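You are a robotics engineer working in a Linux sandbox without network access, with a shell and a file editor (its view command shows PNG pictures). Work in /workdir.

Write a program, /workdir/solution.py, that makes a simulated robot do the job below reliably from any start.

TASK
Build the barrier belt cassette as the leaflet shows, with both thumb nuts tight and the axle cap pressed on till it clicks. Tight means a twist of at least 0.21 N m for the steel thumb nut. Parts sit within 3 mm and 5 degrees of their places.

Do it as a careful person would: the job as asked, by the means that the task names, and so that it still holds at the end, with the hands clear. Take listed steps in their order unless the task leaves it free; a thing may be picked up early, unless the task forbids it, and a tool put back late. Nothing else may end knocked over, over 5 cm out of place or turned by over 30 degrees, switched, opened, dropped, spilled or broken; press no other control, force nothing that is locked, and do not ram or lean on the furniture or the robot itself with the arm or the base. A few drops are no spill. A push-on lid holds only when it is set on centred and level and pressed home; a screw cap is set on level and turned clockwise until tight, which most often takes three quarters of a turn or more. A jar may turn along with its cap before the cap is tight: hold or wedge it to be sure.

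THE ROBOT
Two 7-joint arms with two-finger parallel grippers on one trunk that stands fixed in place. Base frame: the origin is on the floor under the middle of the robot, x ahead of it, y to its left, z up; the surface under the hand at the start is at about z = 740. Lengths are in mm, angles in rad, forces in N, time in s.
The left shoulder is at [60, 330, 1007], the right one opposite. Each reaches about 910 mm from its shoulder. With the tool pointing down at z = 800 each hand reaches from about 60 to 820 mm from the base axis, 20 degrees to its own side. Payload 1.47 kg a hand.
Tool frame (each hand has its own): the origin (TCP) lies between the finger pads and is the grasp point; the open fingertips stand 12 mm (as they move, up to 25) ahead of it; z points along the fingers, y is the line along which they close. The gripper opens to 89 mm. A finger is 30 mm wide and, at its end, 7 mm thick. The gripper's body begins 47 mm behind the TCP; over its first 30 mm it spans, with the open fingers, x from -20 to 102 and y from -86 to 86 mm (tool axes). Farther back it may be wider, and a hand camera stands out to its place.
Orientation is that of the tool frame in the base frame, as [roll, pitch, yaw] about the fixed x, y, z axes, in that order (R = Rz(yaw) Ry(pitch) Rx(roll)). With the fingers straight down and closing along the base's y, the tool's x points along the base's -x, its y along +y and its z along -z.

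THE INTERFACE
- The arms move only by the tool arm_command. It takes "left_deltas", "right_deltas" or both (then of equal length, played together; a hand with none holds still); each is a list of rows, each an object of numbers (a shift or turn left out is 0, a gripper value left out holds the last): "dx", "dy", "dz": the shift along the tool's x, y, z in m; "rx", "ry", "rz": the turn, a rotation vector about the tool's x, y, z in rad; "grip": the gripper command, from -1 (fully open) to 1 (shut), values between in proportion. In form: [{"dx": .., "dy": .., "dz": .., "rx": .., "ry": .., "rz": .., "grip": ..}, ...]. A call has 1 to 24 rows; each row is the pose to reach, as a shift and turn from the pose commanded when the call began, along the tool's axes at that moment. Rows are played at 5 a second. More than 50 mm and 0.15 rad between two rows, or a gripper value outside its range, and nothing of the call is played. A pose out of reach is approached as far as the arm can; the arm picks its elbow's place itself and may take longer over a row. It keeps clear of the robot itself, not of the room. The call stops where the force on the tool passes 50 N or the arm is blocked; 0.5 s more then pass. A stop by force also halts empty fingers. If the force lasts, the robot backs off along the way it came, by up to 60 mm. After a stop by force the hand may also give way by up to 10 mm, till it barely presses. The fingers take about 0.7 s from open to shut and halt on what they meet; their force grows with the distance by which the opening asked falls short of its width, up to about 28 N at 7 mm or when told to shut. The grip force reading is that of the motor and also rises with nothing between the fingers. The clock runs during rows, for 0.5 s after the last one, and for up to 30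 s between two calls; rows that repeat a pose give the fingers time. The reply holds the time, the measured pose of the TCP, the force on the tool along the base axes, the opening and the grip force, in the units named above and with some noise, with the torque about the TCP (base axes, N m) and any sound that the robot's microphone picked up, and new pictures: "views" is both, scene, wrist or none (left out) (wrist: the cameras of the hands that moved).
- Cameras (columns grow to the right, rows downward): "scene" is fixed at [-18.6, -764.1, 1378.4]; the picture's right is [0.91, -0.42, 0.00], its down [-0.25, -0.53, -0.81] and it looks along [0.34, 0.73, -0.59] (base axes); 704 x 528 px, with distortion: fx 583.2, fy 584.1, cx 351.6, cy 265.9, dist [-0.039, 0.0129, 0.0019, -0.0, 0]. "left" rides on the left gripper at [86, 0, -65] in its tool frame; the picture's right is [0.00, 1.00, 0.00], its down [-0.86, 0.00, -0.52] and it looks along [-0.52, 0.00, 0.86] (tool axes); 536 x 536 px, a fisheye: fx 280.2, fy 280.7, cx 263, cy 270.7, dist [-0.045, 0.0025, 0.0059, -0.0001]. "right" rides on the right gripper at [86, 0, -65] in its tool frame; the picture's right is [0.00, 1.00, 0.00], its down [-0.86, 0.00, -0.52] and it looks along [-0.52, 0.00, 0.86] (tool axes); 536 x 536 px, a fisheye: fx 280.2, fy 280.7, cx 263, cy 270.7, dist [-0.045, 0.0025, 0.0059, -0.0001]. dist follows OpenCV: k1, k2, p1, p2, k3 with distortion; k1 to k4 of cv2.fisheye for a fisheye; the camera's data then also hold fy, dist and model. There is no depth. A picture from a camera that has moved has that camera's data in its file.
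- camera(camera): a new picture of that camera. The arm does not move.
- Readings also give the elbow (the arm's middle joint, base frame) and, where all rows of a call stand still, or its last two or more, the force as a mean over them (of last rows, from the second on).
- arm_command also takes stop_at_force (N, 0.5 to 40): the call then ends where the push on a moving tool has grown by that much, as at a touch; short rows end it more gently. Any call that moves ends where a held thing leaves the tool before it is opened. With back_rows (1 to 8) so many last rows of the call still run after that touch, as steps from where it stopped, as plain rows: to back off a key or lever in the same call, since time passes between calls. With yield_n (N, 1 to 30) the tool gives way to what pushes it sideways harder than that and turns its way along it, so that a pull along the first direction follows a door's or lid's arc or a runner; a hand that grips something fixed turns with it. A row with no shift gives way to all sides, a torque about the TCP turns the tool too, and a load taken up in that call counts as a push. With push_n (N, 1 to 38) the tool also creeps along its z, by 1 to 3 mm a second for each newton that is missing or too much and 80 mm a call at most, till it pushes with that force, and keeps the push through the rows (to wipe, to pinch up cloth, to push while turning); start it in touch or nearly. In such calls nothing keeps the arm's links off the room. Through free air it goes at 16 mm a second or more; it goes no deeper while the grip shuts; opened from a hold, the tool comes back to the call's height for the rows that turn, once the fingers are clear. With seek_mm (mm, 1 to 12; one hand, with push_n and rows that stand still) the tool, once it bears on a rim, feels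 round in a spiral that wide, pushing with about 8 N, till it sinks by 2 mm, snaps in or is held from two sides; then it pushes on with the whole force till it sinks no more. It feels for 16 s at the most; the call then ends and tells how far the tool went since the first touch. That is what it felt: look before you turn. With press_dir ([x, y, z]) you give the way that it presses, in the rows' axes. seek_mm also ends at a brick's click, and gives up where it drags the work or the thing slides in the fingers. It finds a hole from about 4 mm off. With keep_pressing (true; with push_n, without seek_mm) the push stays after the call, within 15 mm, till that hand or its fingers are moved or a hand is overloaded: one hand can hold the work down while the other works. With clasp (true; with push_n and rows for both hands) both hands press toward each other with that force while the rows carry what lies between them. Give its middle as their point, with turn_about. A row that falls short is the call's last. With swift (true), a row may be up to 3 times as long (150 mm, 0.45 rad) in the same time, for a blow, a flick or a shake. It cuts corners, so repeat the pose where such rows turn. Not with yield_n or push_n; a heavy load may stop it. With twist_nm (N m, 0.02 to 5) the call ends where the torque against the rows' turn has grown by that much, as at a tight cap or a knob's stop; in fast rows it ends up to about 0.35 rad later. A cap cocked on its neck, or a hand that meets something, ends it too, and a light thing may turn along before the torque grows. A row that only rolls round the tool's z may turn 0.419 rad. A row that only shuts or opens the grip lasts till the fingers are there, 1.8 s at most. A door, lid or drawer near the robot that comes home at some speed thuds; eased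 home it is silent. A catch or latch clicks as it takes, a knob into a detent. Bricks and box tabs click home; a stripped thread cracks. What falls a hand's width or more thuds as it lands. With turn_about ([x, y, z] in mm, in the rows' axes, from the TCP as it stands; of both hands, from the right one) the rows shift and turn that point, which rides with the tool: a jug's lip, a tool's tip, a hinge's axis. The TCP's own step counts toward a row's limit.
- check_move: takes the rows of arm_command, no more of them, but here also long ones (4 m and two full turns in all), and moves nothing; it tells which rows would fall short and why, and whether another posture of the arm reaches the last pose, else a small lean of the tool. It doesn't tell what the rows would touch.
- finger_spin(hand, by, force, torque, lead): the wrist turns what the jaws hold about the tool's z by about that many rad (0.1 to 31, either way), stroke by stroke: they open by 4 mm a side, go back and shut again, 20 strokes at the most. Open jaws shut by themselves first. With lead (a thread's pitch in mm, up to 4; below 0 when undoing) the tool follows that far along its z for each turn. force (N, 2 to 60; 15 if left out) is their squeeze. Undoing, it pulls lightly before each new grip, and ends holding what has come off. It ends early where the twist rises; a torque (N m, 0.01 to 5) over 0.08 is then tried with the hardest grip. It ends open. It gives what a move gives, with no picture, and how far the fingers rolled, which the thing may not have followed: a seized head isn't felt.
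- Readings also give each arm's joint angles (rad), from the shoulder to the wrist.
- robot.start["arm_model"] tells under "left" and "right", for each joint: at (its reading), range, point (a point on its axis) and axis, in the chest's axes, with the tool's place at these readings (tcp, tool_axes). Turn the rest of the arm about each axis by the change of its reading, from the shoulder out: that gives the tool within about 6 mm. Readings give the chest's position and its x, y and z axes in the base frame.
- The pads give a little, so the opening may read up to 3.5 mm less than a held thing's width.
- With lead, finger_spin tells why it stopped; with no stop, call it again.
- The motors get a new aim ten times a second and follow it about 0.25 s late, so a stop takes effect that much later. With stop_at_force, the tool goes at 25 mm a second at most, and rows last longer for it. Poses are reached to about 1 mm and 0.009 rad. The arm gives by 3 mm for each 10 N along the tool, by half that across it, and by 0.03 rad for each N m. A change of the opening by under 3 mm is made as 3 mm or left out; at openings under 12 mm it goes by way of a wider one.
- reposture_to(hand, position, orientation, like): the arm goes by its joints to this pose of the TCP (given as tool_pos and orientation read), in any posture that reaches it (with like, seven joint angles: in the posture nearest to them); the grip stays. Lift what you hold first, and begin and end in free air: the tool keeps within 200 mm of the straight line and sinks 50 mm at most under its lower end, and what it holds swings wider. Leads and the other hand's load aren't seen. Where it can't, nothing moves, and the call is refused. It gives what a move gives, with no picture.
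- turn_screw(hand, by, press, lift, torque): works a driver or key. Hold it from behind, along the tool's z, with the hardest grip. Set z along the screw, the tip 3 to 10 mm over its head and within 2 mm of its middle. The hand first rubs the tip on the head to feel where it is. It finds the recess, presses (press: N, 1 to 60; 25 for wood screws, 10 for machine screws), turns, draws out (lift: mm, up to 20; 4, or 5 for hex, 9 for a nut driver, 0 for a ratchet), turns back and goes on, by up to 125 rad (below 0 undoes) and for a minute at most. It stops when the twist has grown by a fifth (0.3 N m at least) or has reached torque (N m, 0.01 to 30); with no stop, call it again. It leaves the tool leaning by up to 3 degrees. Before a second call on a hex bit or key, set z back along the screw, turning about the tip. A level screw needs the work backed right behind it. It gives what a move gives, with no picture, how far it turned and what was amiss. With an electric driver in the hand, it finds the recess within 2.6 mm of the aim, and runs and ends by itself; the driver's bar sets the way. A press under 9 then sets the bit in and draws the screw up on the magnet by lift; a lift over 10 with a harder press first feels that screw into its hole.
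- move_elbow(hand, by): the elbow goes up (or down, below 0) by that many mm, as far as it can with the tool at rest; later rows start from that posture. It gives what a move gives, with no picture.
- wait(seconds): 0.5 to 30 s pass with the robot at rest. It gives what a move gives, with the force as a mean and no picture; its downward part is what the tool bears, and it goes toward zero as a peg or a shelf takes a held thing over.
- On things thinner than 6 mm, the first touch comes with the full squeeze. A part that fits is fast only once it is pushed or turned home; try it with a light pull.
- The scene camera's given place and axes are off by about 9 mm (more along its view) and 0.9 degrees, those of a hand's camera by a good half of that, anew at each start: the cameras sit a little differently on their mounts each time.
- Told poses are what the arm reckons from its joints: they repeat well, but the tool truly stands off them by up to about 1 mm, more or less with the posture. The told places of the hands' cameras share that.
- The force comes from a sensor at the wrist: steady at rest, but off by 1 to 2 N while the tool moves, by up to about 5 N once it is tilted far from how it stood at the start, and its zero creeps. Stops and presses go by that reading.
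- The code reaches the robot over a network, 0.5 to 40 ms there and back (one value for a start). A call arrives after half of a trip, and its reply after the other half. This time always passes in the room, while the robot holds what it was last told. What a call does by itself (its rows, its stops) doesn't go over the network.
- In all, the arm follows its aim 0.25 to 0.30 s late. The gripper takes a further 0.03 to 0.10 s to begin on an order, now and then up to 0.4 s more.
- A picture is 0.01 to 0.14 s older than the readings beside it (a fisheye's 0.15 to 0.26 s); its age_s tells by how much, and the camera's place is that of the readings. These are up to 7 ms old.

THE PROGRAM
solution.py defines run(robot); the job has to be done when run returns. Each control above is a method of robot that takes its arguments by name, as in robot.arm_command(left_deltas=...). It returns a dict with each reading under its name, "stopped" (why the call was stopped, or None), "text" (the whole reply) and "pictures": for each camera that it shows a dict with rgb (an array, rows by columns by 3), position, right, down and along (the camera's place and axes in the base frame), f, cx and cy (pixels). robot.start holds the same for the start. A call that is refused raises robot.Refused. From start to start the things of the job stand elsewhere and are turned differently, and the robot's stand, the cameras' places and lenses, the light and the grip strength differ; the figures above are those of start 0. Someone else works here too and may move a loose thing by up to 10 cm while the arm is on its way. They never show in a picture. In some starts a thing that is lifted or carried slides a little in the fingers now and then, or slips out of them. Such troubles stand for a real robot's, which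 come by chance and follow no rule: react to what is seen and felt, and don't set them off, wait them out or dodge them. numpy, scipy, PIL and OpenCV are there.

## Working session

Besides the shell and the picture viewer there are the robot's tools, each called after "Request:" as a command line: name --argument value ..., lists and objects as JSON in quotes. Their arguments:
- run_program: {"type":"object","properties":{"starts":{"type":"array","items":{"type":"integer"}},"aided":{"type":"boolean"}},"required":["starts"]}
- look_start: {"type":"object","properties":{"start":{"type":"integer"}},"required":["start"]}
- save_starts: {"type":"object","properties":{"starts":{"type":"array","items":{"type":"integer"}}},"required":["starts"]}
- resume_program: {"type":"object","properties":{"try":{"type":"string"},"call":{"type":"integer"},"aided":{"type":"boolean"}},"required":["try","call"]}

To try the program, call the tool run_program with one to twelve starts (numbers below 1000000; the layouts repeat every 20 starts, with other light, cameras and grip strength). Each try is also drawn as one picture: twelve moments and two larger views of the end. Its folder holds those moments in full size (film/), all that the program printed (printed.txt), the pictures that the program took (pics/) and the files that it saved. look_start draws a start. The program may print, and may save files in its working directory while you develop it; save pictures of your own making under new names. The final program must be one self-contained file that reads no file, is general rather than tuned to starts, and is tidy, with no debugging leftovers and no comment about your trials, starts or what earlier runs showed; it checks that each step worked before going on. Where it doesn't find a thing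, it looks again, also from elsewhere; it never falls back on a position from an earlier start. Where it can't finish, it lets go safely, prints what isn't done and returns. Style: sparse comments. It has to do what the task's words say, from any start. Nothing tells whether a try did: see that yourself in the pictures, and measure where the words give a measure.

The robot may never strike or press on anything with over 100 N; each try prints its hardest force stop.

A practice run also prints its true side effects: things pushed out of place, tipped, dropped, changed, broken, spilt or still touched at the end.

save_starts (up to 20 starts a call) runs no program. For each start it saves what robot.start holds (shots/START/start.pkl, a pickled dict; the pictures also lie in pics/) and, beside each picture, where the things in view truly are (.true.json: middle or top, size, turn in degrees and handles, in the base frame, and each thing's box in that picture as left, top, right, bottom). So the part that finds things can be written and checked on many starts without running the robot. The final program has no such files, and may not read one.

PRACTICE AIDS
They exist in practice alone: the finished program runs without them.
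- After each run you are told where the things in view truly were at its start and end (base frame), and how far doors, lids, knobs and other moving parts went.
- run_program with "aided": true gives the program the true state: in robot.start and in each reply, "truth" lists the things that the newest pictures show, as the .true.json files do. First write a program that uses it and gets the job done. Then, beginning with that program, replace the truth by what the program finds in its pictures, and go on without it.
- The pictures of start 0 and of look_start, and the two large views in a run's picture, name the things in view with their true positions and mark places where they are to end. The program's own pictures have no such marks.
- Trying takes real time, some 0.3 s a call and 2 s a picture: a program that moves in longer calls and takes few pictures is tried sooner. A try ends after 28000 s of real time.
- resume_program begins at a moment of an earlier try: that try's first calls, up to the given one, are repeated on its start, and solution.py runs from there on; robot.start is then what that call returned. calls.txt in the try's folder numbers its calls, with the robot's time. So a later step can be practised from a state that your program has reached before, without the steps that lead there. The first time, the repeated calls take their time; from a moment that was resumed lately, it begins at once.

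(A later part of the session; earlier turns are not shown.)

```bash
cd /workdir && cat src/e_job.py
```

```text
# The job

TRAVEL, HIGH = 165.0, 260.0
OPEN, LET_GO = 10.0, 6.0
PATIENCE = 1800
SURVEY = {'right': [(380, -470), (560, -400), (560, -150), (380, -150)], 'left': [(380, 300), (560, 300), (470, 100)]}
FEEL = [(0, 0)] + [tuple(point[:2]) for radius in (0.9, 1.8) for point in ring(radius, 0, 4)]
TAPS = [[(0, 0), (0, 0), (0.6, 0), (-0.6, 0)], [(0, 0), (0, 0.6), (0, -0.6), (1.2, 0), (-1.2, 0)], FEEL[:5]]
MEETING = shift(420, 0, HIGH - 40)


class Stuck(Exception):
    """The job can't go on."""


def turns_of(pose, kind):
    count = KINDS[kind].turns
    return [pose @ spin(z=turn * TURN / count) for turn in range(count)]


def leeway(room):
    """A rating of the hand's room."""
    return np.interp(room, (-5, -3, 0, 1, 5), (-1000, -200, -60, -20, 0))


@dataclass
class Move:
    """One part on its way. Seat is in the base's frame, held is the part's pose in the tool's,
    rest is how it is to be set down (None to hand it over), and push is its shift if it is only pushed."""
    arm: Arm
    thing: Thing
    hold: Hold
    step: Step = None
    seat: np.ndarray = None
    rest: np.ndarray = field(default_factory=shift)
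    held: np.ndarray = None
    push: np.ndarray = None

    @property
    def tool(self):
        return self.thing.pose @ self.hold.tool

    @property
    def depth(self):
        """How far the fingers reach down the part, and so how far it can slide between them."""
        return self.thing.shape.height - self.hold.tool[2, 3] + tip_reach(self.hold.width)

    @property
    def holding(self):
        return self.held is not None and abs(self.arm.gap - self.hold.width) < 2.5


class Job:
    def __init__(self, robot):
        readings = dict(robot.start)
        self.arms = [Arm(robot, side, readings) for side in ('right', 'left')]
        self.bench, self.busy, self.misses, self.nuts = Bench(), None, [], []

    def use(self, arm):
        if self.busy not in (None, arm):
            self.busy.rise(HIGH)
            self.busy.park()
        self.busy = arm

    # Looking round

    def scan(self, arm, inward):
        self.use(arm)
        views = []
        for x, y in SURVEY[arm.side]:
            arm.swing(camera_over(x, y - arm.sign * inward, -arm.sign * TURN / 4, 375))
            views.append(arm.look())
        return views

    def orbit(self, arm, centre, radius, height):
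        """Views of a place from all round."""
        poses = [camera_over(*centre[:2, 3], arm.bearing(centre) + deg(roll), height - lower) @ shift(x=radius)
                 for roll, lower in ((60, 0), (140, 35), (220, 0), (300, 35))[::arm.sign]]
        arm.swing(poses[0])
        views = []
        for pose in poses:
            if arm.go(pose) or not views:
                views.append(arm.look())
        return views

    def vantage(self, arm, pose):
        """The place nearest to a pose over which an arm can turn its hand freely."""
        tall = self.bench.clutter[self.bench.clutter[:, 2] > 170, :2]
        for share in np.linspace(0, 1, 16):
            spot = shift(*pose[:2, 3] * (1 - share) + share * np.array([420, 150 * arm.sign]))
            easy = not arm.strain(spot @ DOWN) and 270 < arm.reach(spot @ DOWN) < 590
            if easy and ranges(tall, spot[:2, 3]).min(initial=np.inf) > 145:
                break
        return spot

    def find_base(self, arm):
        """Finds the base, and from it how an arm's camera sits. Returns the wide views and the close ones."""
        bench, yaws = self.bench, np.arange(72) * TURN / 72
        for inward in (0, 80):
            arm.mount = np.eye(4)
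            wide = self.scan(arm, inward)
            if bench.base is None or inward:
                finds = [candidates(view, bench.built, shift(440, -50), 250, yaws, 3, 1)[0] for view in wide]
                bench.base = max(finds, key=lambda find: find[1])[0]
            close = self.orbit(arm, bench.base, 20, 300)
            bench.base, support = calibrate(close, wide, bench.built, bench.base)
            log('calibrated', arm.side, six_of(arm.mount) * (1, 1, 1, 100, 100, 100), bench.base, support)  #DEV
            if support > 0.5:
                return wide, close
        raise Stuck('the base was not found')

    def survey(self):
        bench, views, close = self.bench, [], []
        for arm in self.arms:
            arm.park()
        for arm in self.arms:
            wide, around = self.find_base(arm)
            views, close = views + wide, close + around
        bench.register(views)
        bench.map_clutter(views + close)
        for arm in self.arms:
            arm.wall = np.percentile(arm.sign * CELLS[bench.table & (CELLS[..., 0] < 400), 1], 99)
            while arm.aside < 530 and ranges(bench.clutter, (400, (arm.aside + 25) * arm.sign)).min() > 90:
                arm.aside += 25

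    def look_round(self, place):
        """Views of a place from all round, by the arm that gets nearest."""
        arm = min(self.arms, key=lambda arm: apart(self.vantage(arm, place), place) - 30 * (arm is self.busy))
        self.use(arm)
        arm.rise(HIGH)
        arm.set_gap(FULL_GAP)
        centre = self.vantage(arm, place)
        views = self.orbit(arm, centre, 115, 325)
        nearest = min(views, key=lambda view: apart(view.eye, self.bench.base))
        if apart(nearest.eye, self.bench.base) < 130:
            self.bench.follow_base(nearest)
        return views, centre

    def find(self, kind, place, views, centre):
        """Searches for a missing part from where it was last, and on over the whole table."""
        bench, best = self.bench, Thing(kind, place)
        spots = CELLS[bench.table & (CELLS[..., 0] < 700)]
        while True:
            thing = search(views, kind, centre, 230, bench.known(), bench.table, [place])
            if thing.merit > 0.38 and apart(thing.pose, centre) > 70:
                closer = self.look_round(thing.pose)[0]
                thing = search(closer, kind, thing.pose, 80, bench.known(), bench.table, [thing.pose])
            log('  found', kind, carry(thing.pose, middle_of(thing.shape)), 'up', thing.pose[:3, 2], thing.merit, np.round(getattr(thing, 'info', 0), 2))  #DEV
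            best = max(best, thing, key=lambda thing: thing.merit)
            spots = spots[np.minimum(ranges(spots, centre[:2, 3]), ranges(spots, place[:2, 3]) + 50) > 190]
            if best.merit > (0.53 if kind in ('roller', 'pillar', 'nut') else 0.61) or not len(spots):
                break
            nearest = spots[ranges(spots, best.pose[:2, 3]).argmin()]
            place = shift(*spots[ranges(spots, nearest) < 200].mean(0))
            views, centre = self.look_round(place)
        if best.merit < 0.48:
            raise Stuck(f'the {kind} is nowhere on the table')
        bench.things.append(best)
        return best

    # Planning

    def drawback(self, arm, tool):
        """What speaks against a tool pose, grips that have missed there included."""
        return arm.awkwardness(tool) + sum(10 + 60 * (other is arm and np.abs(tool - miss)[:3, :3].max() < 0.4)
                                           for other, miss in self.misses if apart(tool, miss) < 25)

    def best_turn(self, arm, poses, hold, play, others):
        """Of poses in which a part looks the same, the one that suits the hand best, and its rating.
        At a seat it is best to have the camera's side toward the axle, for the shortest way over the cassette."""
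        def rating(pose):
            tool = pose @ hold.tool
            inward = tool[:2, 0] @ (self.bench.base - pose)[:2, 3] * (apart(pose, self.bench.base) < 71)
            return (self.bench.room(tool, (hold.width, hold.width + play), others) - self.drawback(arm, tool)
                    + inward / 25)
        return max(((rating(pose), pose) for pose in poses), key=lambda pair: pair[0])

    def next_steps(self):
        """The two pads go in either order."""
        return [step for step in self.bench.todo if step.hold] or self.bench.todo[:1]

    def plan(self):
        """The best choice of arm, part and hold for the next step."""
        bench, plans = self.bench, []
        for arm, step in product(self.arms, self.next_steps()):
            seats = turns_of(bench.base @ step.seat, step.kind)[:1 if step.hold else None]
            cassette = [] if step.hold else [(bench.built, bench.base)]
            for hold in [step.hold] if step.hold else KINDS[step.kind].holds:
                at_seat, seat = self.best_turn(arm, seats, hold, LET_GO, cassette)
                for thing in bench.at_hand(step.kind):
                    near = [(shape, pose) for shape, pose in bench.known(thing) if apart(pose, thing.pose) < 220]
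                    at_part, pose = self.best_turn(arm, turns_of(thing.pose, step.kind), hold, OPEN, near)
                    rating = 2 * at_seat + at_part + 5 * (arm is self.busy) - 0.3 * max(0, -arm.sign * pose[1, 3] - 20)
                    plans.append((rating, pose, Move(arm, thing, hold, step, inverse(bench.base) @ seat)))
        rating, pose, move = max(plans, key=lambda plan: plan[0])
        move.thing.pose = pose
        return move

    def cramped(self, move):
        """Whether the usual hold has no room, is out of reach, or has missed twice."""
        room = clearance(move.tool, move.hold.width + OPEN, self.bench.obstacles(move.thing))
        log('  room', room)  #DEV
        missed = sum(apart(move.tool, miss) < 25 for _, miss in self.misses)
        return room < 1 or not move.arm.can_reach(move.tool) or missed > 1

    def handiest(self, tool):
        return min(self.arms, key=lambda arm: self.drawback(arm, tool) - 3 * (arm is self.busy))

    def plan_rescue(self, thing):
        """The best way, if any, to take or push a part that lies wrong or has no room."""
        others, own = self.bench.obstacles(thing), carry(thing.pose, WHOLE_SHAPES[thing.kind].skin(4))
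        others = others[ranges(others, thing.pose[:2, 3]) < 350]
        best, bar = None, -300
        for rating, tool, width, rest in regrips(thing):
            arm = self.handiest(tool)
            rating -= self.drawback(arm, tool)
            if rating <= bar or clearance(tool, width + PLAY, own) < 0.5:
                continue
            rating += leeway(min(clearance(tool, gap, others) for gap in (width, width + PLAY)))
            move = Move(arm, thing, Hold(inverse(thing.pose) @ tool, width), rest=rest)
            if rating > bar and thing.kind == 'panel' and rest is not None:
                rating += min(0, self.plan_set_down(move, inverse(move.hold.tool))[0])
            if rating > bar:
                best, bar = move, rating
        for rating, tool, push in sorted(shoves(thing, self.bench), key=lambda shove: -shove[0]) if bar < 20 else []:
            arm = self.handiest(tool)
            rating -= self.drawback(arm, tool)
            if rating > bar and rating + leeway(clearance(tool, 0, others)) > bar:
                rating += leeway(min(clearance(shift(*way) @ tool, 0, others) for way in np.linspace(0, push, 8)))
                if rating > bar:
                    best, bar = Move(arm, thing, Hold(inverse(thing.pose) @ tool, 0), push=push), rating
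        best and log('  rescue', best.arm.side, bar, best.tool, 'tilt', np.degrees(np.arctan2(best.tool[2, 0], -best.tool[2, 2])), 'width', best.hold.width, 'rest', best.rest if best.rest is None else best.rest[2, :3], 'push', best.push, 'room', clearance(best.tool, best.hold.width + PLAY * (best.push is None), others))  #DEV
        return best

    def plan_set_down(self, move, held):
        """The rating and pose of the best place for a part: a free spot, or a slot for an upright panel."""
        bench, arm, thing = self.bench, move.arm, move.thing
        stands = move.rest[2, 2] > 0.99 or move.rest[2, 2] < -0.99 and thing.kind not in ONE_WAY_UP
        rest = move.rest
        places = [(0, slot) for slot in bench.free_slots(thing) if thing.kind == 'panel' and stands]
        if places:
            rest = np.eye(4) if rest[2, 2] > 0 else flipped(thing.shape, np.eye(4))
        else:
            spots, room = bench.free_spots(thing)
            ratings = np.minimum(room, 80) / 2 - 40 - np.abs(ranges(spots, arm.shoulder) - 430) / 10
            ratings -= ranges(spots, arm.pose[:2, 3]) / 30 + np.maximum(0, -arm.sign * spots[:, 1]) / 10
            for _ in range(14):
                spot = spots[ratings.argmax()]
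                places += [(ratings.max(), flat(*spot, yaw)) for yaw in np.arange(12) * TURN / 12]
                ratings[ranges(spots, spot) < 50] -= 100
        others, later = bench.obstacles(thing), [] if stands else regrips(Thing(thing.kind, rest))[:48:8]

        def ease(tool, width, arms):
            return leeway(clearance(tool, width + PLAY, others) / 3) - min(arm.awkwardness(tool) for arm in arms)

        best = -np.inf, None
        for rating, place in places:
            tool = place @ rest @ inverse(held)
            if rating - arm.awkwardness(tool) <= best[0]:
                continue
            rating += ease(tool, move.hold.width, [arm])
            if rating > best[0] and later:
                rating += max(regrip.rating - later[0].rating + ease(place @ regrip.tool, regrip.width, self.arms)
                              for regrip in later)
            best = max(best, (rating, place @ rest), key=lambda pair: pair[0])
        return best

    # Picking up and setting down

    def close_on(self, move, tool):
        """Shuts the fingers on a part and lifts it."""
        arm = move.arm
        arm.set_gap(0)
        move.held = nudge(six_of(inverse(arm.pose) @ tool) * (1, 0, 1, 0, 1, 0)) @ inverse(move.hold.tool)
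        log('  gripped', arm.gap, arm.read('contact_force'))  #DEV
        if not move.step and arm.gap > 0.6 * move.hold.width:
            move.hold = move.hold._replace(width=arm.gap)
        if not move.holding:
            raise Failed('the grip missed')
        if move.step:
            lifted = arm.go(raised(arm.aim, 30), step=10)
        else:
            rise = TRAVEL - lowest(move.thing.shape, move.thing.pose)
            lifted = arm.go(raised(arm.aim, rise), step=5, stop_at_force=15)
        if not (lifted and move.holding):
            raise Failed('it did not come up')

    def pick(self, move):
        arm, hold, thing = move.arm, move.hold, move.thing
        self.use(arm)
        arm.rise(TRAVEL + 45)
        arm.swing(at_height(move.tool, TRAVEL + 45))
        arm.set_gap(hold.width + OPEN)
        if not self.bench.follow(thing, arm.look()):
            raise Failed('it is no longer there')
        if not arm.go(raised(move.tool, move.depth + 14), step=10, stop_at_force=6):
            raise Failed('the way to it is blocked')
        if not self.bench.follow(thing, arm.look()):
            raise Failed('it is no longer there')
        if not arm.go(raised(move.tool, move.depth + 5), move.tool, step=4, stop_at_force=5):
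            raise Failed('the fingers met something')
        self.close_on(move, move.tool)
< truncated lines 305-403 >
...V
        self.let_go(move, PLAY)
        return pose

    def let_go(self, move, play=LET_GO):
        arm = move.arm
        if move.held is not None:
            move.thing.pose, move.held = arm.pose @ move.held, None
        arm.set_gap(min(FULL_GAP, max(arm.gap, move.hold.width + play)))
        if not arm.go(at_height(arm.aim, max(AXLE_TOP + 45, arm.aim[2, 3] + 40)), step=5, stop_at_force=8):
            raise Failed('the hand caught on something')

    # Fitting

    def over_seat(self, move, height, x=0.0, y=0.0):
        """The tool's pose with the part's foot at a height over its seat, and off it along the tool's x and y."""
        tool = self.bench.base @ at_height(move.seat, height) @ inverse(move.held)
        return shift(*upright(tool, 0)[:3, :2] @ (x, y)) @ tool

    def level(self, move):
        """The height of the held part's foot."""
        return (inverse(self.bench.base) @ move.arm.pose @ move.held)[2, 3]

    def detour(self, move, goal):
        """The way to a pose that passes over the safest ground."""
        arm = move.arm
        poses = arm.way([goal], 28)
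        line, bulge = np.array(poses)[:, :2, 3], np.sin(np.linspace(0, np.pi, len(poses)))[:, None]
        bows = [bow for bow in product(range(-200, 201, 20), repeat=2) if np.hypot(*bow) <= apart(arm.aim, goal)]
        ways = line + bulge * np.array(bows)[:, None]
        middles, lengths = (ways[:, 1:] + ways[:, :-1]) / 2, np.linalg.norm(np.diff(ways, axis=1), axis=2)
        costs = (self.bench.hazards(move.thing)[cells_of(middles)] + 20 * arm.unease(middles)) * lengths
        shifts = ways[costs.sum(1).argmin()] - line
        return arm.way([arm.rolled(shift(*by) @ pose, arm.roll(pose)) for by, pose in zip(shifts, poses)][1:], 36)

    def bring(self, move, goal):
        """Carries a part as low as is safe, so that it falls softly and within reach if it slips out."""
        arm, tops, poses = move.arm, self.bench.skyline(move.thing), self.detour(move, goal)
        slid = carry(shift(z=move.depth) @ move.held, move.thing.shape.cloud)
        bulk = np.vstack([Shape(gripper(arm.gap), []).cloud, slid])
        clouds = np.array([carry(pose, bulk) for pose in poses])
        heights = np.array(poses)[:, 2, 3] + (tops[cells_of(clouds)] - clouds[..., 2]).max(1) + 20
        heights[0], heights[-1] = max(heights[0], arm.aim[2, 3]), goal[2, 3]
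        heights = np.minimum(ndimage.grey_closing(ndimage.maximum_filter1d(heights, 3), 7), goal[2, 3])
        goals = [at_height(pose, z) for pose, z in zip(poses, heights)]
        log('  bring', ' '.join('%.0f,%.0f,%.0f' % tuple((pose @ move.held)[:3, 3]) for pose in goals))  #DEV
        if not (arm.go(*goals[:-1], goal) and move.holding):
            raise Failed('it did not get to the cassette')

    def lookout(self, move, tool):
        """The tool's pose beside the cassette, turned alike, from which the camera looks straight down on it."""
        spot, aside = tool.copy(), 95 if move.thing.kind == 'lid' else 80
        spot[:2, 3] = carry(flat(*self.bench.base[:2, 3], yaw_of(tool)), (aside, 0, 0))[:2]
        return move.arm.rolled(spot, move.arm.roll(tool))

    def take_aim(self, move):
        arm, bench, kind = move.arm, self.bench, move.step.kind
        self.bring(move, self.lookout(move, self.over_seat(move, TRAVEL)))
        view = arm.look()
        move.held = bench.follow_held(view, kind, move.held)
        if not bench.follow_base(view, [(SHAPES[kind], view.hand @ move.held)]):
            raise Failed('the base is out of sight')

    def descend(self, move, height, aside=0.0):
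        arm = move.arm
        self.bring(move, self.over_seat(move, TRAVEL, aside))
        if not (arm.go(self.over_seat(move, AXLE_TOP + 12, aside))
                and arm.go(self.over_seat(move, height, aside), step=5, stop_at_force=5)):
            raise Failed('the way down is blocked')

    def tap_in(self, move, taps):
        """Taps a pad down till it finds its pocket, lightly so that it doesn't turn in the fingers."""
        arm, rim, gap = move.arm, move.step.entry, move.arm.gap
        self.descend(move, rim + 15, aside=-3)
        free = arm.torque
        if not arm.go(self.over_seat(move, rim + 9, -1.5), self.over_seat(move, rim + 4), step=3, stop_at_force=6):
            raise Failed('the way down is blocked')
        for x, y in taps:
            arm.go(self.over_seat(move, rim + 8, x, y), self.over_seat(move, rim + 4, x, y))
            if arm.gap < gap - 0.15:
                raise Failed('it has moved in the fingers')
            arm.resync()
            view = arm.look()
            self.bench.follow_seat(view, move.seat, [(SHAPES['pad'], view.hand @ move.held)])
            hover, rubbing = arm.force, (arm.torque - free)[1]
            if abs(rubbing) > 0.12:
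                # Lean the palm away from the rod that it rubs on.
                move.held = move.held @ spin(*move.hold.tool[:3, 1] * deg(-0.4) * np.sign(rubbing))
            rows = [self.over_seat(move, rim + 1.2, x, y)]
            for depth in (1.2, 2.4, 3.6):
                arm.play(rows + [self.over_seat(move, rim - depth, x, y)] * 2)
                rows = []
                if not move.holding:
                    raise Failed('it slipped')
                if hover[2] - arm.force[2] > 2:
                    break
            log('  tap', x, y, depth, self.level(move), rubbing, 'F', arm.force - hover)  #DEV
            if self.level(move) < rim - 1.3:
                return
        raise Failed('it does not go in')

    def feed_on(self, move, entry):
        """Sets a part on its rod or into its slot, feeling round if it sticks, and lets it down."""
        arm, kind = move.arm, move.thing.kind
        shallow = kind in ('nut', 'cap')
        self.descend(move, entry + 10)
        for x, y in FEEL:
            arm.go(self.over_seat(move, max(entry, min(self.level(move), entry + 7)) + 3, x, y))
            free = arm.go(self.over_seat(move, entry - (4 if shallow else 7), x, y), step=1.5, stop_at_force=7)
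            log('  enter', x, y, free, self.level(move), arm.force, arm.read('torque'))  #DEV
            if not move.holding:
                raise Failed('it slipped')
            if self.level(move) < entry - (2 if shallow else 3.5):
                break
        else:
            raise Failed('it does not go in')
        # The palm must stay above the axle, so the lowest rings slide the rest of the way, as does a part that binds.
        bottom = max(move.seat[2, 3] - 2, AXLE_TOP + 5 - 47 - move.hold.tool[2, 3] if kind in ('bush', 'drum') else 0)
        nearly = self.over_seat(move, min(bottom + 8, entry - 7), x, y)
        if free and not shallow and arm.go(nearly, step=5, stop_at_force=8):
            arm.go(self.over_seat(move, bottom, x, y), step=1.5, stop_at_force=6)
        log('  lowered', self.level(move), bottom, arm.force)  #DEV
        if kind == 'lid' and self.level(move) > STUD_TOP - 3:
            raise Failed('it rests on the studs')

    def lift_out(self, move):
        if move.holding and lowest(move.thing.shape, move.arm.pose @ move.held) < TRAVEL - 5:
            move.arm.go(raised(move.arm.aim, TRAVEL - self.level(move)), step=5, stop_at_force=15)

    def insert(self, move):
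        for taps in TAPS:
            self.take_aim(move)
            try:
                return self.tap_in(move, taps) if move.step.kind == 'pad' else self.feed_on(move, move.step.entry)
            except Failed as trouble:
                log('  trouble', trouble, move.arm.pose, move.arm.gap, move.arm.force)  #DEV
                if taps is TAPS[-1] or not move.holding:
                    raise
                self.lift_out(move)

    def tighten(self, move):
        arm = move.arm
        for _ in range(6):
            reply = arm.call('finger_spin', hand=arm.side, by=31, force=15, torque=0.27, lead=1.25)
            arm.resync()
            log('  spun', inverse(self.bench.base) @ arm.pose @ move.held, arm.gap)  #DEV
            if 'torque asked' in reply['text']:
                return
            if arm.gap < move.hold.width / 2:
                raise Failed('it has fallen off the stud')
        raise Failed('it does not get tight')

    def retighten(self, move):
        """Goes back to the first nut, which comes loose if the lid settles under the second."""
        arm, bench = move.arm, self.bench
        move.held = inverse(move.hold.tool)
        self.use(arm)
        for _ in range(2):
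            arm.rise(TRAVEL + 45)
            arm.swing(self.over_seat(move, TRAVEL + 20))
            arm.set_gap(move.hold.width + OPEN)
            bench.follow_base(arm.look())
            tool = self.over_seat(move, move.seat[2, 3] + 1)
            if arm.go(raised(tool, 25), step=10, stop_at_force=6) and arm.go(tool, step=4, stop_at_force=5):
                self.tighten(move)
                return self.let_go(move)
        arm.rise(TRAVEL + 45)
        print('The first nut could not be tried again.')

    def press(self, move):
        """Presses the cap with shut fingers till it clicks."""
        arm, top = move.arm, self.bench.base @ move.seat
        move.held = None
        arm.set_gap(move.hold.width + LET_GO)
        hover = upright(top @ move.hold.tool, top[2, 3] + move.thing.shape.height + tip_reach(0) + 14)
        for _ in range(3):
            arm.go(hover)
            arm.set_gap(0)
            arm.go(raised(hover, -16), step=2, stop_at_force=4)
            log('  touch', arm.pose)  #DEV
            arm.play([arm.aim] * 14, push_n=38)
            heard = arm.readings['text']
            log('  pressed', arm.pose, arm.read('contact_force'))  #DEV
            arm.go(raised(arm.aim, 50))
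            arm.resync()
            log('  off', arm.pose, arm.read('contact_force'))  #DEV
            if 'snap' in heard or 'click' in heard:
                return
        raise Failed('it does not click')

    def fit_part(self, move):
        self.insert(move)
        if move.step.kind == 'nut':
            self.tighten(move)
        if move.step.kind == 'cap':
            self.press(move)
        self.let_go(move)
        if move.step.kind == 'panel':
            # Edge on, a panel that sticks with one corner up looks like one that is in.
            above = raised(move.arm.aim, TRAVEL + move.hold.tool[2, 3] - move.arm.aim[2, 3])
            move.arm.go(above, self.lookout(move, above))
        view = move.arm.look()
        self.bench.follow_base(view, [(move.thing.shape, self.bench.base @ move.step.seat)])
        if not self.bench.seated(move.step, view):
            raise Failed('it is not in its place')
        if move.step.kind == 'nut':
            self.nuts.append(move)

    # Putting things right

    def back_off(self, move):
        """Frees the hand after a failure. Returns about where the part is now."""
        arm, place = move.arm, move.thing.pose if move.held is None else move.arm.pose
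        if move.held is None:
            self.misses.append((arm, move.tool))
        elif move.thing.kind == 'pad' and arm.gap > 10:
            move.hold = move.hold._replace(width=arm.gap)
        try:
            if move.holding and move.step:
                self.lift_out(move)
                move.rest = shift()
                return self.set_down(move)
            if move.holding and move.rest is None and arm.pose[2, 3] > TRAVEL:
                move.rest = shift(*-move.thing.pose[:2, 3]) @ move.thing.pose
                return self.set_down(move)
            if move.holding:
                arm.go(at_height(arm.aim, 10), step=5, stop_at_force=4)
            self.let_go(move, PLAY)
        except Failed as trouble:
            log('  back off', trouble, arm.pose, arm.gap)  #DEV
            move.held, place = None, arm.pose
            arm.set_gap(min(FULL_GAP, move.hold.width + PLAY))
            arm.go(at_height(arm.aim, HIGH), step=5, stop_at_force=20)
        return place

    def fell_into_place(self, kind, views):
        """Ticks off a step whose missing part is seen in its seat."""
        bench = self.bench
        for step in self.next_steps() if kind not in ('nut', 'cap') else []:
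            if sum(apart(view.eye, bench.base) < 200 and bench.seated(step, view) for view in views) > 1:
                bench.tick_off(step)
                return True
        return False

    def next_move(self, kind, stray):
        """What to do next for a kind of part. A stray one that can't be gripped waits till its fellows are fitted."""
        move = self.plan_rescue(stray) if stray and not stray.ready else None
        if (not move or move.push is not None) and self.bench.at_hand(kind):
            move = self.plan()
            if self.cramped(move):
                move = self.plan_rescue(move.thing)
        if not move:
            raise Stuck(f'the {kind} lies where the hand cannot get at it')
        return move

    def do_next(self):
        bench, self.misses = self.bench, []
        kind, give_up = bench.todo[0].kind, self.busy.time + PATIENCE
        if kind == 'cap':
            self.retighten(self.nuts[0])
        strays = [thing for thing in bench.stock(kind) if not thing.ready]
        place = next((thing.pose for thing in strays + bench.stock(kind)), bench.base)
        bench.forget(*strays)
        for _ in range(12):
            if self.busy.time > give_up:
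                break
            stray = None
            if bench.lacks(kind):
                views, centre = self.look_round(place)
                if self.fell_into_place(kind, views):
                    return
                stray = self.find(kind, place, views, centre)
            move = self.next_move(kind, stray)
            log(len(STEPS) - len(bench.todo), kind, move.step and move.step.seat[:2, 3], move.arm.side, move.thing.pose, move.arm.readings['time_s'])  #DEV
            try:
                if move.push is not None:
                    place = self.shove(move)
                    continue
                (self.pick if move.step else self.take_up)(move)
                if move.step:
                    self.fit_part(move)
                    return bench.tick_off(move.step)
                place = self.set_down(move)
            except Failed as trouble:
                log('  TROUBLE', trouble, move.arm.pose, move.arm.gap, move.arm.read('contact_force'))  #DEV
                move.arm.look()  #DEV
                place = self.back_off(move)
            finally:
                bench.forget(move.thing)
        raise Stuck(f'the {kind} does not go into its place')

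    def clear_away(self):
        for arm in sorted(self.arms, key=lambda arm: arm is not self.busy):
            arm.rise(HIGH)
            arm.park()


def run(robot):
    job = Job(robot)
    try:
        job.survey()
        while job.bench.todo:
            job.do_next()
    except (Failed, Stuck) as trouble:
        print(f'Stopped: {trouble}. Not fitted: {", ".join(step.kind for step in job.bench.todo)}.')
    job.clear_away()
```

```bash
cd /workdir && sed -n 300,408p src/e_job.py
```

```text
        if not self.bench.follow(thing, arm.look()):
            raise Failed('it is no longer there')
        if not arm.go(raised(move.tool, move.depth + 5), move.tool, step=4, stop_at_force=5):
            raise Failed('the fingers met something')
        self.close_on(move, move.tool)

    def come_over(self, arm, tool, height=HIGH):
        """Goes above a tool pose, turning the hand while it is upright."""
        return arm.go(upright(arm.aim, height), upright(tool, height), at_height(tool, height))

    def reach_for(self, move, gap):
        """Brings the fingers down to a part that lies anyhow."""
        arm, tool = move.arm, move.tool
        self.use(arm)
        arm.rise(HIGH)
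        arm.swing(upright(tool, HIGH))
        arm.set_gap(gap)
        if not (self.come_over(arm, tool) and arm.go(raised(tool, 12), step=10, stop_at_force=6)):
            raise Failed('the way to it is blocked')
        arm.look()  #DEV
        if not arm.go(tool, step=2, stop_at_force=5):
            if arm.pose[2, 3] > tool[2, 3] + 3:
                raise Failed('the fingers met something')
            arm.go(raised(arm.aim, 1.2))

    def shove(self, move):
        """Pushes a part along with shut fingers, and returns where it should be."""
        arm = move.arm
        self.reach_for(move, 0)
        start = arm.aim
        arm.go(shift(*move.push) @ start, step=4, stop_at_force=4)
        way = arm.pose[:3, 3] - start[:3, 3]
        log('  pushed', way, arm.read('contact_force'))  #DEV
        arm.look()  #DEV
        arm.go(shift(*-4 * move.push / np.linalg.norm(move.push)) @ arm.aim)
        arm.go(at_height(arm.aim, TRAVEL), step=5, stop_at_force=8)
        self.misses.append((arm, move.tool))
        return shift(*way) @ move.thing.pose

    def hand_over(self, move):
        """Turns a panel that is held by its edges upright, and passes it to the other hand for the usual hold."""
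        giver, taker = sorted(self.arms, key=lambda arm: arm is not move.arm)
        hold, edge = KINDS['panel'].holds[0], move.held
        if edge[0, 2] > 0:
            edge = flipped(move.thing.shape, edge)
        poses = turns_of(MEETING, 'panel')
        pose = min(poses, key=lambda pose: giver.sign * (pose @ inverse(edge))[1, 2])
        if not (self.come_over(giver, pose @ inverse(edge)) and giver.go(pose @ inverse(edge)) and move.holding):
            raise Failed('it did not get to the other hand')
        pose = min(turns_of(giver.pose @ edge, 'panel'), key=lambda pose: taker.awkwardness(pose @ hold.tool))
        above = raised(pose @ hold.tool, 60)
        taken = taker.swing(shift(y=100 * taker.sign) @ above) and taker.go(above, gap=24)
        taker.look()  #DEV
        if taken and taker.go(pose @ hold.tool, step=5, stop_at_force=5):
            taker.set_gap(0)
        log('  handed', giver.pose, giver.gap, taker.pose, taker.gap, taker.force, giver.read('joint angles'))  #DEV
        if abs(taker.gap - hold.width) > 2.5:
            taker.set_gap(24)
            taker.go(above, shift(y=100 * taker.sign) @ above)
            taker.park()
            raise Failed('the other hand did not take it')
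        giver.set_gap(FULL_GAP)
        away = shift(y=70 * giver.sign) @ giver.aim
        giver.go(away, shift(y=120 * giver.sign) @ upright(away, HIGH))
        giver.park()
        move.arm, move.hold, move.held, move.step = taker, hold, inverse(hold.tool), self.bench.todo[0]
        seat = self.best_turn(taker, turns_of(self.bench.base @ move.step.seat, 'panel'), hold, LET_GO, [])[1]
        self.busy, move.seat = taker, inverse(self.bench.base) @ seat
        if not taker.go(at_height(taker.aim, TRAVEL + hold.tool[2, 3])):
            raise Failed('it did not come down')

    def take_up(self, move):
        self.reach_for(move, move.hold.width + PLAY)
        if np.ptp(move.thing.cloud[:, 2]) < 6 and not move.arm.go(raised(move.tool, -5), step=1.2, stop_at_force=3):
            # The fingertips move ahead as they shut, and are to end just on the table.
            move.arm.go(raised(move.arm.aim, 2))
        self.close_on(move, move.tool)
        if move.rest is None:
            self.hand_over(move)

    def set_down(self, move):
        """Stands a held part on the table or in the stand, and returns where."""
        arm, bench = move.arm, self.bench
        pose = self.plan_set_down(move, move.held)[1]
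        log('  set down', pose, pose @ inverse(move.held))  #DEV
        height = TRAVEL + move.hold.tool[2, 3] if move.step and move.thing.kind == 'pad' else HIGH
        if not (self.come_over(arm, pose @ inverse(move.held), height) and move.holding):
            raise Failed('it did not get to a free place')
        arm.look()  #DEV
        if lowest(move.thing.shape, pose) > 1:
            if pose[2, 2] < 0:
                pose, move.held = flipped(move.thing.shape, pose), flipped(move.thing.shape, move.held)
            move.held = bench.follow_held(arm.look(), 'panel', move.held)
            move.seat = inverse(bench.base) @ pose
            self.feed_on(move, STAND_TOP)
        else:
            tool = pose @ inverse(move.held)
            tool = raised(tool, max(0, -carry(tool, hand_corners(move.hold.width))[:, 2].min()))
            if arm.go(raised(tool, 14), step=10, stop_at_force=5):
                arm.go(raised(tool, -3), step=1.5, stop_at_force=3)
            log('  touched', arm.pose[2, 3] - tool[2, 3], arm.force)  #DEV
        if not move.holding:
            raise Failed('it slipped')
        arm.look()  #DEV
        self.let_go(move, PLAY)
        return pose

    def let_go(self, move, play=LET_GO):
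        arm = move.arm
```

```bash
cd /workdir && cat src/d_search.py
```

```text
# Finding a part that may lie anywhere and anyhow

VOXEL = 3.0
ONE_WAY_UP = ('nut', 'cap', 'lid')


def middle_of(shape):
    return np.array([0, 0, shape.height / 2])


def core_of(shape):
    """Points a little inside a shape, counted from its middle."""
    points = shape.cloud - middle_of(shape)
    points = points[np.random.default_rng(0).choice(len(points), 60)]
    return points * (1 - 2 / np.maximum(np.abs(points).max(0), 3))


def flipped(shape, pose):
    return pose @ shift(z=shape.height) @ DOWN


def levelled(shape, pose):
    """The pose of a round part, turned on its own axis till its y is level."""
    return pose @ spin(z=np.arctan2(pose[2, 1], pose[2, 0])) if shape.flanks else pose


def lowest(shape, pose):
    return carry(pose, shape.cloud)[:, 2].min()


def outline_mask(view, things):
    mask = np.zeros(view.image.shape[:2], np.uint8)
    for solids, pose in things:
        for solid in solids:
            pixels = view.project(carry(pose, Shape([solid], []).cloud))
            cv2.fillConvexPoly(mask, cv2.convexHull(pixels.round().astype(np.int32)), 1)
    return cv2.dilate(mask, np.ones((5, 5))) > 0


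def evidence(view, colour, size, others):
    """How strongly each pixel speaks for a stray thing of a colour and size."""
    match = view.colours[colour].astype(np.float32)
    wide = cv2.morphologyEx(np.uint8(match > 0.5), cv2.MORPH_OPEN, np.ones((int(1.4 * size),) * 2))
    alike = [(shape.solids, pose) for shape, pose in others if any(name == colour for name, _ in shape.spots)]
    match[outline_mask(view, alike) | (cv2.dilate(wide, np.ones((7, 7))) > 0)] *= 0.5
    match = np.maximum(match, 0.3 * outline_mask(view, [(shape.solids, pose) for shape, pose in others]))
    match[outline_mask(view, [(gripper(view.gap)[5:-2], view.hand)])] = 0.5
    return cv2.GaussianBlur(match, (0, 0), 1)


def stands_out(view, shape, pose, colour):
    """The share of the pixels round a part that lack its colour."""
    mask = np.uint8(outline_mask(view, [(shape.solids, pose)]))
    halo = cv2.dilate(mask, np.ones((11, 11))) > mask
    return 1 - np.mean(view.colours[colour][halo]) if halo.any() else 0


def guesses(views, kind, centre, reach, others, table):
    """Poses that put a part where all views show its colour."""
    shape, colour = WHOLE_SHAPES[kind], SHAPES[kind].spots[0][0]
    core, corner = core_of(shape), np.r_[centre[:2, 3] - reach, -2 * VOXEL]
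    axes = [np.arange(0, span, VOXEL) for span in (2 * reach, 2 * reach, 170)]
    grid = np.stack(np.meshgrid(*axes, indexing='ij'), -1) + corner
    size = np.median(np.ptp(shape.cloud, axis=0))
    volume = np.mean([sample(evidence(view, colour, size, others), view.project(grid)) for view in views], 0) ** 2
    volume[cKDTree(CELLS[table]).query(grid[:, :, 0, :2])[0] > 7.5] = 0
    likely, length = np.nonzero(volume > 0.05), 2.4 * np.linalg.norm(core, axis=1).max()
    depth = np.max([depth_in(other.solids, carry(inverse(pose), grid[likely])) for other, pose in others], 0)
    volume[likely] *= (depth < 2) & (np.minimum(-depth, grid[likely][:, 2]) < length)

    def score(places, turns):
        points = places[:, None] + core @ turns.as_matrix().transpose(0, 2, 1)
        inside = ndimage.map_coordinates(volume, ((points - corner) / VOXEL).T, order=1)
        return inside.mean(0) - 0.001 * points[:, :, 2].min(1)

    random, count = np.random.default_rng(0), 1500
    weight = volume.ravel().astype(float) ** 3 + 1e-12
    places = grid.reshape(-1, 3)[random.choice(len(weight), count, p=weight / weight.sum())]
    turns = (Rotation.from_rotvec(np.outer(random.uniform(0, TURN, count), (0, 0, 1)))
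             * Rotation.create_group('O')[random.integers(0, 24, count)])
    best = score(places, turns)
    for scale in np.geomspace(1, 0.1, 80):
        tried = places + random.normal(0, 8 * scale, (count, 3))
        turned = Rotation.from_rotvec(random.normal(0, scale * np.array([0.15, 0.15, 0.4]), (count, 3))) * turns
        scores = score(tried, turned)
        better = scores > best + 0.002
        places[better], best[better] = tried[better], scores[better]
        turns = Rotation.from_quat(np.where(better[:, None], turned.as_quat(), turns.as_quat()))
    chosen = []
    for index in np.argsort(-best):
        if len(chosen) < 72 and np.sum(np.linalg.norm(places[chosen] - places[index], axis=1) < 30) < 12:
            chosen.append(index)
    return [nudge(np.r_[places[index], turns[int(index)].as_rotvec()]) @ shift(*-middle_of(shape)) for index in chosen]


def settle(views, kind, pose, others, widths=(6, 4, 2.5, 1.5, 1.5), square=False):
    """Fits a part in all six ways to several views; or square, as it would rest on a level top."""
    shape, colour = WHOLE_SHAPES[kind], SHAPES[kind].spots[0][0]
    middle, core = shift(*carry(pose, middle_of(shape))), core_of(shape) + middle_of(shape)
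    others = [(other, at) for other, at in others if apart(at, pose) < 200]
    hiding = [(other, at) for other, at in others if other.rims]
    views = [view for view in views if view.shows(carry(pose, core), hiding).mean() > 0.5]
    if len(views) < 2:
        return Thing(kind, pose)
    if square:
        pose = levelled(shape, pose)
        axis = np.abs(pose[2, :3]).argmax()
        pose = middle @ righting(pose[:3, axis] * np.sign(pose[2, axis])) @ inverse(middle) @ pose

    def place(values):
        return middle @ nudge(values) @ inverse(middle) @ pose

    lean = 1e-4 if square else 0.15
    values, support = fit([Sighting(view, shape, place, hiding) for view in views], (4, 4, 4, lean, lean, 0.15), widths)
    pose, low = place(values), lowest(shape, place(values))
    match = np.mean([sample(view.colours[colour], view.project(carry(pose, core))).mean() for view in views])
    pose = raised(pose, (0 if low < 6 else PLATE if low < 16 else low) - low)
    skin = carry(pose, shape.cloud)
    touches = any(depth_in(other.solids, carry(inverse(at), skin)).max() > -4 for other, at in others)
    rests = -8 < low and (low < 6 or touches)
    free = np.all([depth_in(other.solids, carry(inverse(at) @ pose, core)) < 1.5 for other, at in hiding], 0).mean()
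    alone = np.mean([stands_out(view, shape, pose, colour) for view in views])
    merit = support.sum() / (len(views) + 0.5) * min(1, 0.3 + match) * free ** 2 * (0.65 + 0.5 * alone)
    thing = Thing(kind, pose, merit * (1 if rests else 0.5) + 0.05 * square)
    thing.info = support.mean(), match, rests, free, len(views), square, low, alone  #DEV
    return thing


def accounted_for(thing, others):
    """Whether a sighting is of a loose or fitted part that is known already."""
    core = carry(thing.pose, core_of(thing.shape) + middle_of(thing.shape))
    return any(shape is thing.shape and apart(thing.pose, pose) < 12
               or np.mean(depth_in(shape.solids, carry(inverse(pose), core)) > -1) > 0.6 for shape, pose in others)


def standing(views, kind, centre, reach, others, levels):
    """Poses in which views show a part upright, each with the number of views that agree."""
    seen = [thing for view, level in product(views, levels)
            for thing in sight(view, kind, at_height(centre, level), reach, others, 3)
            if thing.merit > 0.5 and not accounted_for(thing, others)]
    sure = [thing.pose for thing in seen if thing.merit > 0.8]
    return [(sum(np.linalg.norm((pose - thing.pose)[:3, 3]) < 3.5 for pose in sure), thing.pose)
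            for thing in sorted(seen, key=lambda thing: -thing.merit)]


def look_alikes(shape, pose):
    """Poses that could be mistaken for one."""
    middle, turns = shift(*middle_of(shape)), [np.eye(4), DOWN, spin(y=np.pi / 2), spin(x=np.pi / 2)]
    pose = levelled(shape, pose) @ middle
    pivot = shift(*pose[:3, 3])
    return [pivot @ spin(z=yaw) @ inverse(pivot) @ pose @ turn @ inverse(middle)
            for yaw, turn in product((0, np.pi / 4), turns)]


def wedged(views, pose, others):
    """A panel that seems upright at a pose, if it is in truth jammed in its slot with one corner up."""
    shape = WHOLE_SHAPES['panel']
    top = shift(z=shape.height)
    starts = [pose @ top @ spin(y=lean) @ inverse(top) for lean in (-0.2, 0, 0.2)]
    finds = [settle(views, 'panel', raised(start, PLATE - lowest(shape, start)), others) for start in starts]
    best = max(finds, key=lambda thing: thing.merit)
    return best if best.merit > 0.61 and abs(best.pose[2, 0]) > np.sin(deg(4)) else None


def search(views, kind, centre, reach, others, table, hints=()):
    """The likeliest place of a part that is none of the other things."""
    shape = WHOLE_SHAPES[kind]
    upright = standing(views, kind, centre, reach, others, (0, PLATE, STUD_TOP)[:2 + (kind == 'lid')])
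    agreed = [pose for count, pose in upright if count > 1][:1]
    if agreed and shape.height > 40:
        return kind == 'panel' and wedged(views, agreed[0], others) or Thing(kind, agreed[0], 1)
    starts = agreed or [*hints, *(pose for _, pose in upright[:8]), *guesses(views, kind, centre, reach, others, table)]
    finds = sorted((settle(views, kind, pose, others) for pose in starts), key=lambda thing: -thing.merit)[:3]
    for _ in range(2):
        finds += [settle(views, kind, pose, others, (3, 2, 1.5, 1.5), square)
                  for thing in finds for pose in look_alikes(shape, thing.pose) for square in (False, True)]
        finds = [max(finds, key=lambda thing: thing.merit)]
    best = finds[0]
    if best.pose[2, 2] < 0 and kind not in ONE_WAY_UP:
        best.pose = flipped(shape, best.pose)
    return best


# Taking a stray part up and standing it right

Regrip = namedtuple('Regrip', 'rating tool width rest')
PLAY = 8.0
LEAN = 12
POCKETS = Shape([block(7.6, 11.6, 20, x=x) for x in (-25, 25)], [])
WITHIN_REACH = [(0, 42, 0), (42, 0, 0), (-42, 0, 0), (30, -65, 0), (-30, -65, 0)]


def contacts(points, tips):
    """For each place of the fingertip: the length, share and middle of the patch of points that its pad covers."""
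    points = points[::len(points) // 120 + 1]
    offsets = points[None] - tips[:, None]
    covered = (np.abs(offsets[..., 0]) < 13.5) & (np.abs(offsets[..., 2] + 13) < 12.8)
    weight = covered / np.maximum(covered.sum(1, keepdims=True), 1)
    middle = weight @ points
    return np.sqrt(12 * (weight @ points ** 2 - middle ** 2).sum(1).clip(0)), covered.mean(1), middle[:, ::2]


def headings(pose):
    """Level directions all round, starting from the most level axis of a pose."""
    x, y, _ = pose[:3, np.abs(pose[2, :3]).argmin()]
    return np.arctan2(y, x) + np.arange(24) * TURN / 24


def pinches(thing):
    """Tool poses with level fingers that grip a part, as (rating, tools, width) for each way of turning the hand."""
    shape = WHOLE_SHAPES[thing.kind]
    pose = levelled(shape, thing.pose)
    skin = carry(pose, Shape(shape.solids[:1], []).skin(1.5))
    for yaw, tilt in product(headings(pose), deg(np.arange(-45, 61, 15))):
        axes = flat(0, 0, yaw) @ DOWN @ spin(y=tilt)
        points = skin @ axes[:3, :3]
        low, high = points.min(0), points.max(0)
        width = high[1] - low[1]
        if width > FULL_GAP - PLAY:
            continue
        tips = np.array(list(product(np.linspace(low[0] - 12, high[0] + 12, 21), [(low[1] + high[1]) / 2],
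                                     np.linspace(low[2] + 2, high[2] + 10, 25))))
        (left, share, here), (right, _, there) = (contacts(points[np.abs(points[:, 1] - side[1]) < 0.8], tips)
                                                  for side in (low, high))
        patch, skew = np.minimum(left, right), np.linalg.norm(here - there, axis=1) / width
        tools = np.tile(axes, (len(tips), 1, 1))
        tools[:, :3, 3] = (tips - (0, 0, tip_reach(width))) @ axes[:3, :3].T
        over_table = tools[:, 2, 3] + min((hand_corners(gap) @ axes[2, :3]).min() for gap in (width, width + PLAY))
        good = (patch > 4) & (skew < 0.33) & (over_table > 0.2)
        rating = 2 * np.minimum(patch, 14) + 12 * share + 2 * np.minimum(over_table, 2) - 30 * skew - 9 * abs(tilt)
        if good.any():
            yield rating[good], tools[good], width


def choice(ratings):
    """The places of the best rating and of a few lesser ones."""
    ranks = np.argsort(-ratings)[:np.sum(ratings > -500)]
    return ranks[np.unique(np.geomspace(1, len(ranks), 10).astype(int)) - 1] if len(ranks) else []


def regrips(thing):
    """Ways to take a part, the best first: to hand it over, to set it upright, or to get a step nearer to that."""
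    shape, found = WHOLE_SHAPES[thing.kind], []
    points, axis = thing.cloud, thing.pose[:3, 2]
    for rating, tools, width in pinches(thing):
        axes = tools[0, :3, :3]
        if thing.kind == 'panel' and width > 50 and abs(axis @ axes[:, 2]) < 0.3:
            off = np.abs((tools[:, :3, 3] + tip_reach(width) * axes[:, 2] - points.mean(0)) @ axis)
            total = rating + 80 - off / 2
            found += [Regrip(total[index], tools[index], width, None) for index in choice(total)]
        ups = [(axis, 60, shape.height < 20), (np.array([0, 0, 1.0]), 0, True)]
        if thing.kind not in ONE_WAY_UP:
            ups.append((-axis, 60, shape.height < 20))
        elif axis[2] < -0.5:
            ups += [(side * np.cross(axis, axes[:, 1]), 40, True) for side in (-1, 1)]
        for up, gain, may_fall in ups:
            up = up / np.linalg.norm(up)
            x, y, z = up @ axes
            tilt = np.arctan2(x, -z)
            if abs(y) > 0.35 or not deg(-48) < tilt < deg(77):
                continue
            spare = tools[:, :3, 3] @ up + (hand_corners(width) @ (x, y, z)).min() - (points @ up).min() - 1
            total = rating + gain - 7 * tilt ** 2 - 30 * abs(y) + np.interp(spare, (-8, 0, 60), (-16, 0, 6))
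            total[spare < -8 * may_fall] = -1000
            rest = righting(up) @ shift(*-carry(thing.pose, middle_of(shape))) @ thing.pose
            rest = raised(rest, -lowest(shape, rest))
            found += [Regrip(total[index], tools[index], width, rest) for index in choice(total)]
    return sorted(found, key=lambda regrip: -regrip.rating)


def lanes(thing, bench):
    """Straight ways to push a part, as (the lane's frame, how far back the part ends, the gain for each 10 mm)."""
    shape = WHOLE_SHAPES[thing.kind]
    points = carry(thing.pose, shape.skin(5))
    middle, foot = carry(thing.pose, middle_of(shape)), points[:, 2].min()
    near = [(other.solids, inverse(pose)) for other, pose in bench.known(thing) + [(POCKETS, bench.base)]
            if apart(pose, thing.pose) < 280]
    beyond = cKDTree(np.vstack([bench.clutter[:, :2], CELLS[~bench.table]]))
    on_plate = np.abs(carry(inverse(bench.base), middle)[:2]).max() < 56

    def room(moved):
        to_things = [-depth_in(solids, carry(into, moved)) for solids, into in near]
        return np.min([beyond.query(moved[:, :2])[0], *to_things], 0)

    for yaw in headings(levelled(shape, thing.pose)):
        lane = flat(*middle[:2], yaw, foot + 1.5)
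        shifts = np.outer(range(0, 101, 10), lane[:3, 0])
        rooms = np.array([room(points + by) for by in shifts])
        free = np.cumsum(rooms.min(1) < min(rooms[0].min(), 0) - 2) == 0
        gains = np.minimum(np.median(rooms, 1), 40)
        if on_plate:
            gains = 40 - np.min([ranges(middle + shifts, spot) for spot in carry(bench.base, WITHIN_REACH)], 0)
        local = carry(inverse(lane), points)
        yield lane, local[np.abs(local[:, 1]) < 16, 0].min(), np.where(free, gains - np.arange(11) / 4, -100)


def shoves(thing, bench):
    """Ways to push a part into the open with shut fingers, as (rating, the tool's first pose, its shift)."""
    points = carry(thing.pose, WHOLE_SHAPES[thing.kind].skin(5))
    for lane, back, gains in lanes(thing, bench):
        if gains.argmax() < 2:
            continue
        for quarter, tilt, aside in product(range(4), (0, -20, 20, -35, 35), (0, -6, 6, -12, 12)):
            tool = spin(z=quarter * TURN / 4) @ DOWN @ spin(y=deg(tilt)) @ shift(z=-tip_reach(0))
            tips = carry(tool, list(product((-15, 15), (-7, 7), [tip_reach(0)])))
            tool = lane @ shift(back - 4 - tips[:, 0].max(), aside, -tips[:, 2].min()) @ tool
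            if clearance(tool, 0, points) > 1 and clearance(shift(*9 * lane[:3, 0]) @ tool, 0, points) < -2:
                rating = gains.max() / 2 - abs(aside) / 2 - abs(tilt) / 10 - 5 * (quarter % 2 == 0)
                yield rating, tool, (10 * gains.argmax() + 4) * lane[:3, 0]


def pokes(thing, bench):
    """Ways to push a part with the foot of a pillar, as (rating, the pillar's first poses, its shift)."""
    pillar, hold = SHAPES['pillar'], KINDS['pillar'].holds[0]
    others = np.vstack([carry(pose, shape.skin(4)) for shape, pose in bench.known(thing)] + [bench.clutter])
    others = others[ranges(others, thing.pose[:2, 3]) < 180]
    leans = [np.eye(4)] + [spin(*point[:3]) for point in ring(deg(LEAN), 0, 6)]
    ways = [(gains[steps] - gains[0] - 3 * (lean is not leans[0]), lane @ shift(back - 10.5, 0, 3.5) @ lean,
             (10 * steps + 3) * lane[:3, 0])
            for lane, back, gains in lanes(thing, bench) for steps, lean in product(range(1, 5), leans)]
    for rating, start, push in sorted((way for way in ways if way[0] > 0), key=lambda way: -way[0]):
        shifts = [shift(*by) for by in np.linspace(0, push, 4)] + [shift(z=30), shift(z=60)]
        if all(depth_in(pillar.solids, carry(inverse(by @ start), others)).max() < -1 for by in shifts):
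            poses = [pose for pose in (start @ spin(z=turn) for turn in np.arange(12) * TURN / 12)
                     if all(clearance(by @ pose @ hold.tool, hold.width, others) > 1 for by in shifts)]
            if poses:
                yield rating, poses, push
```

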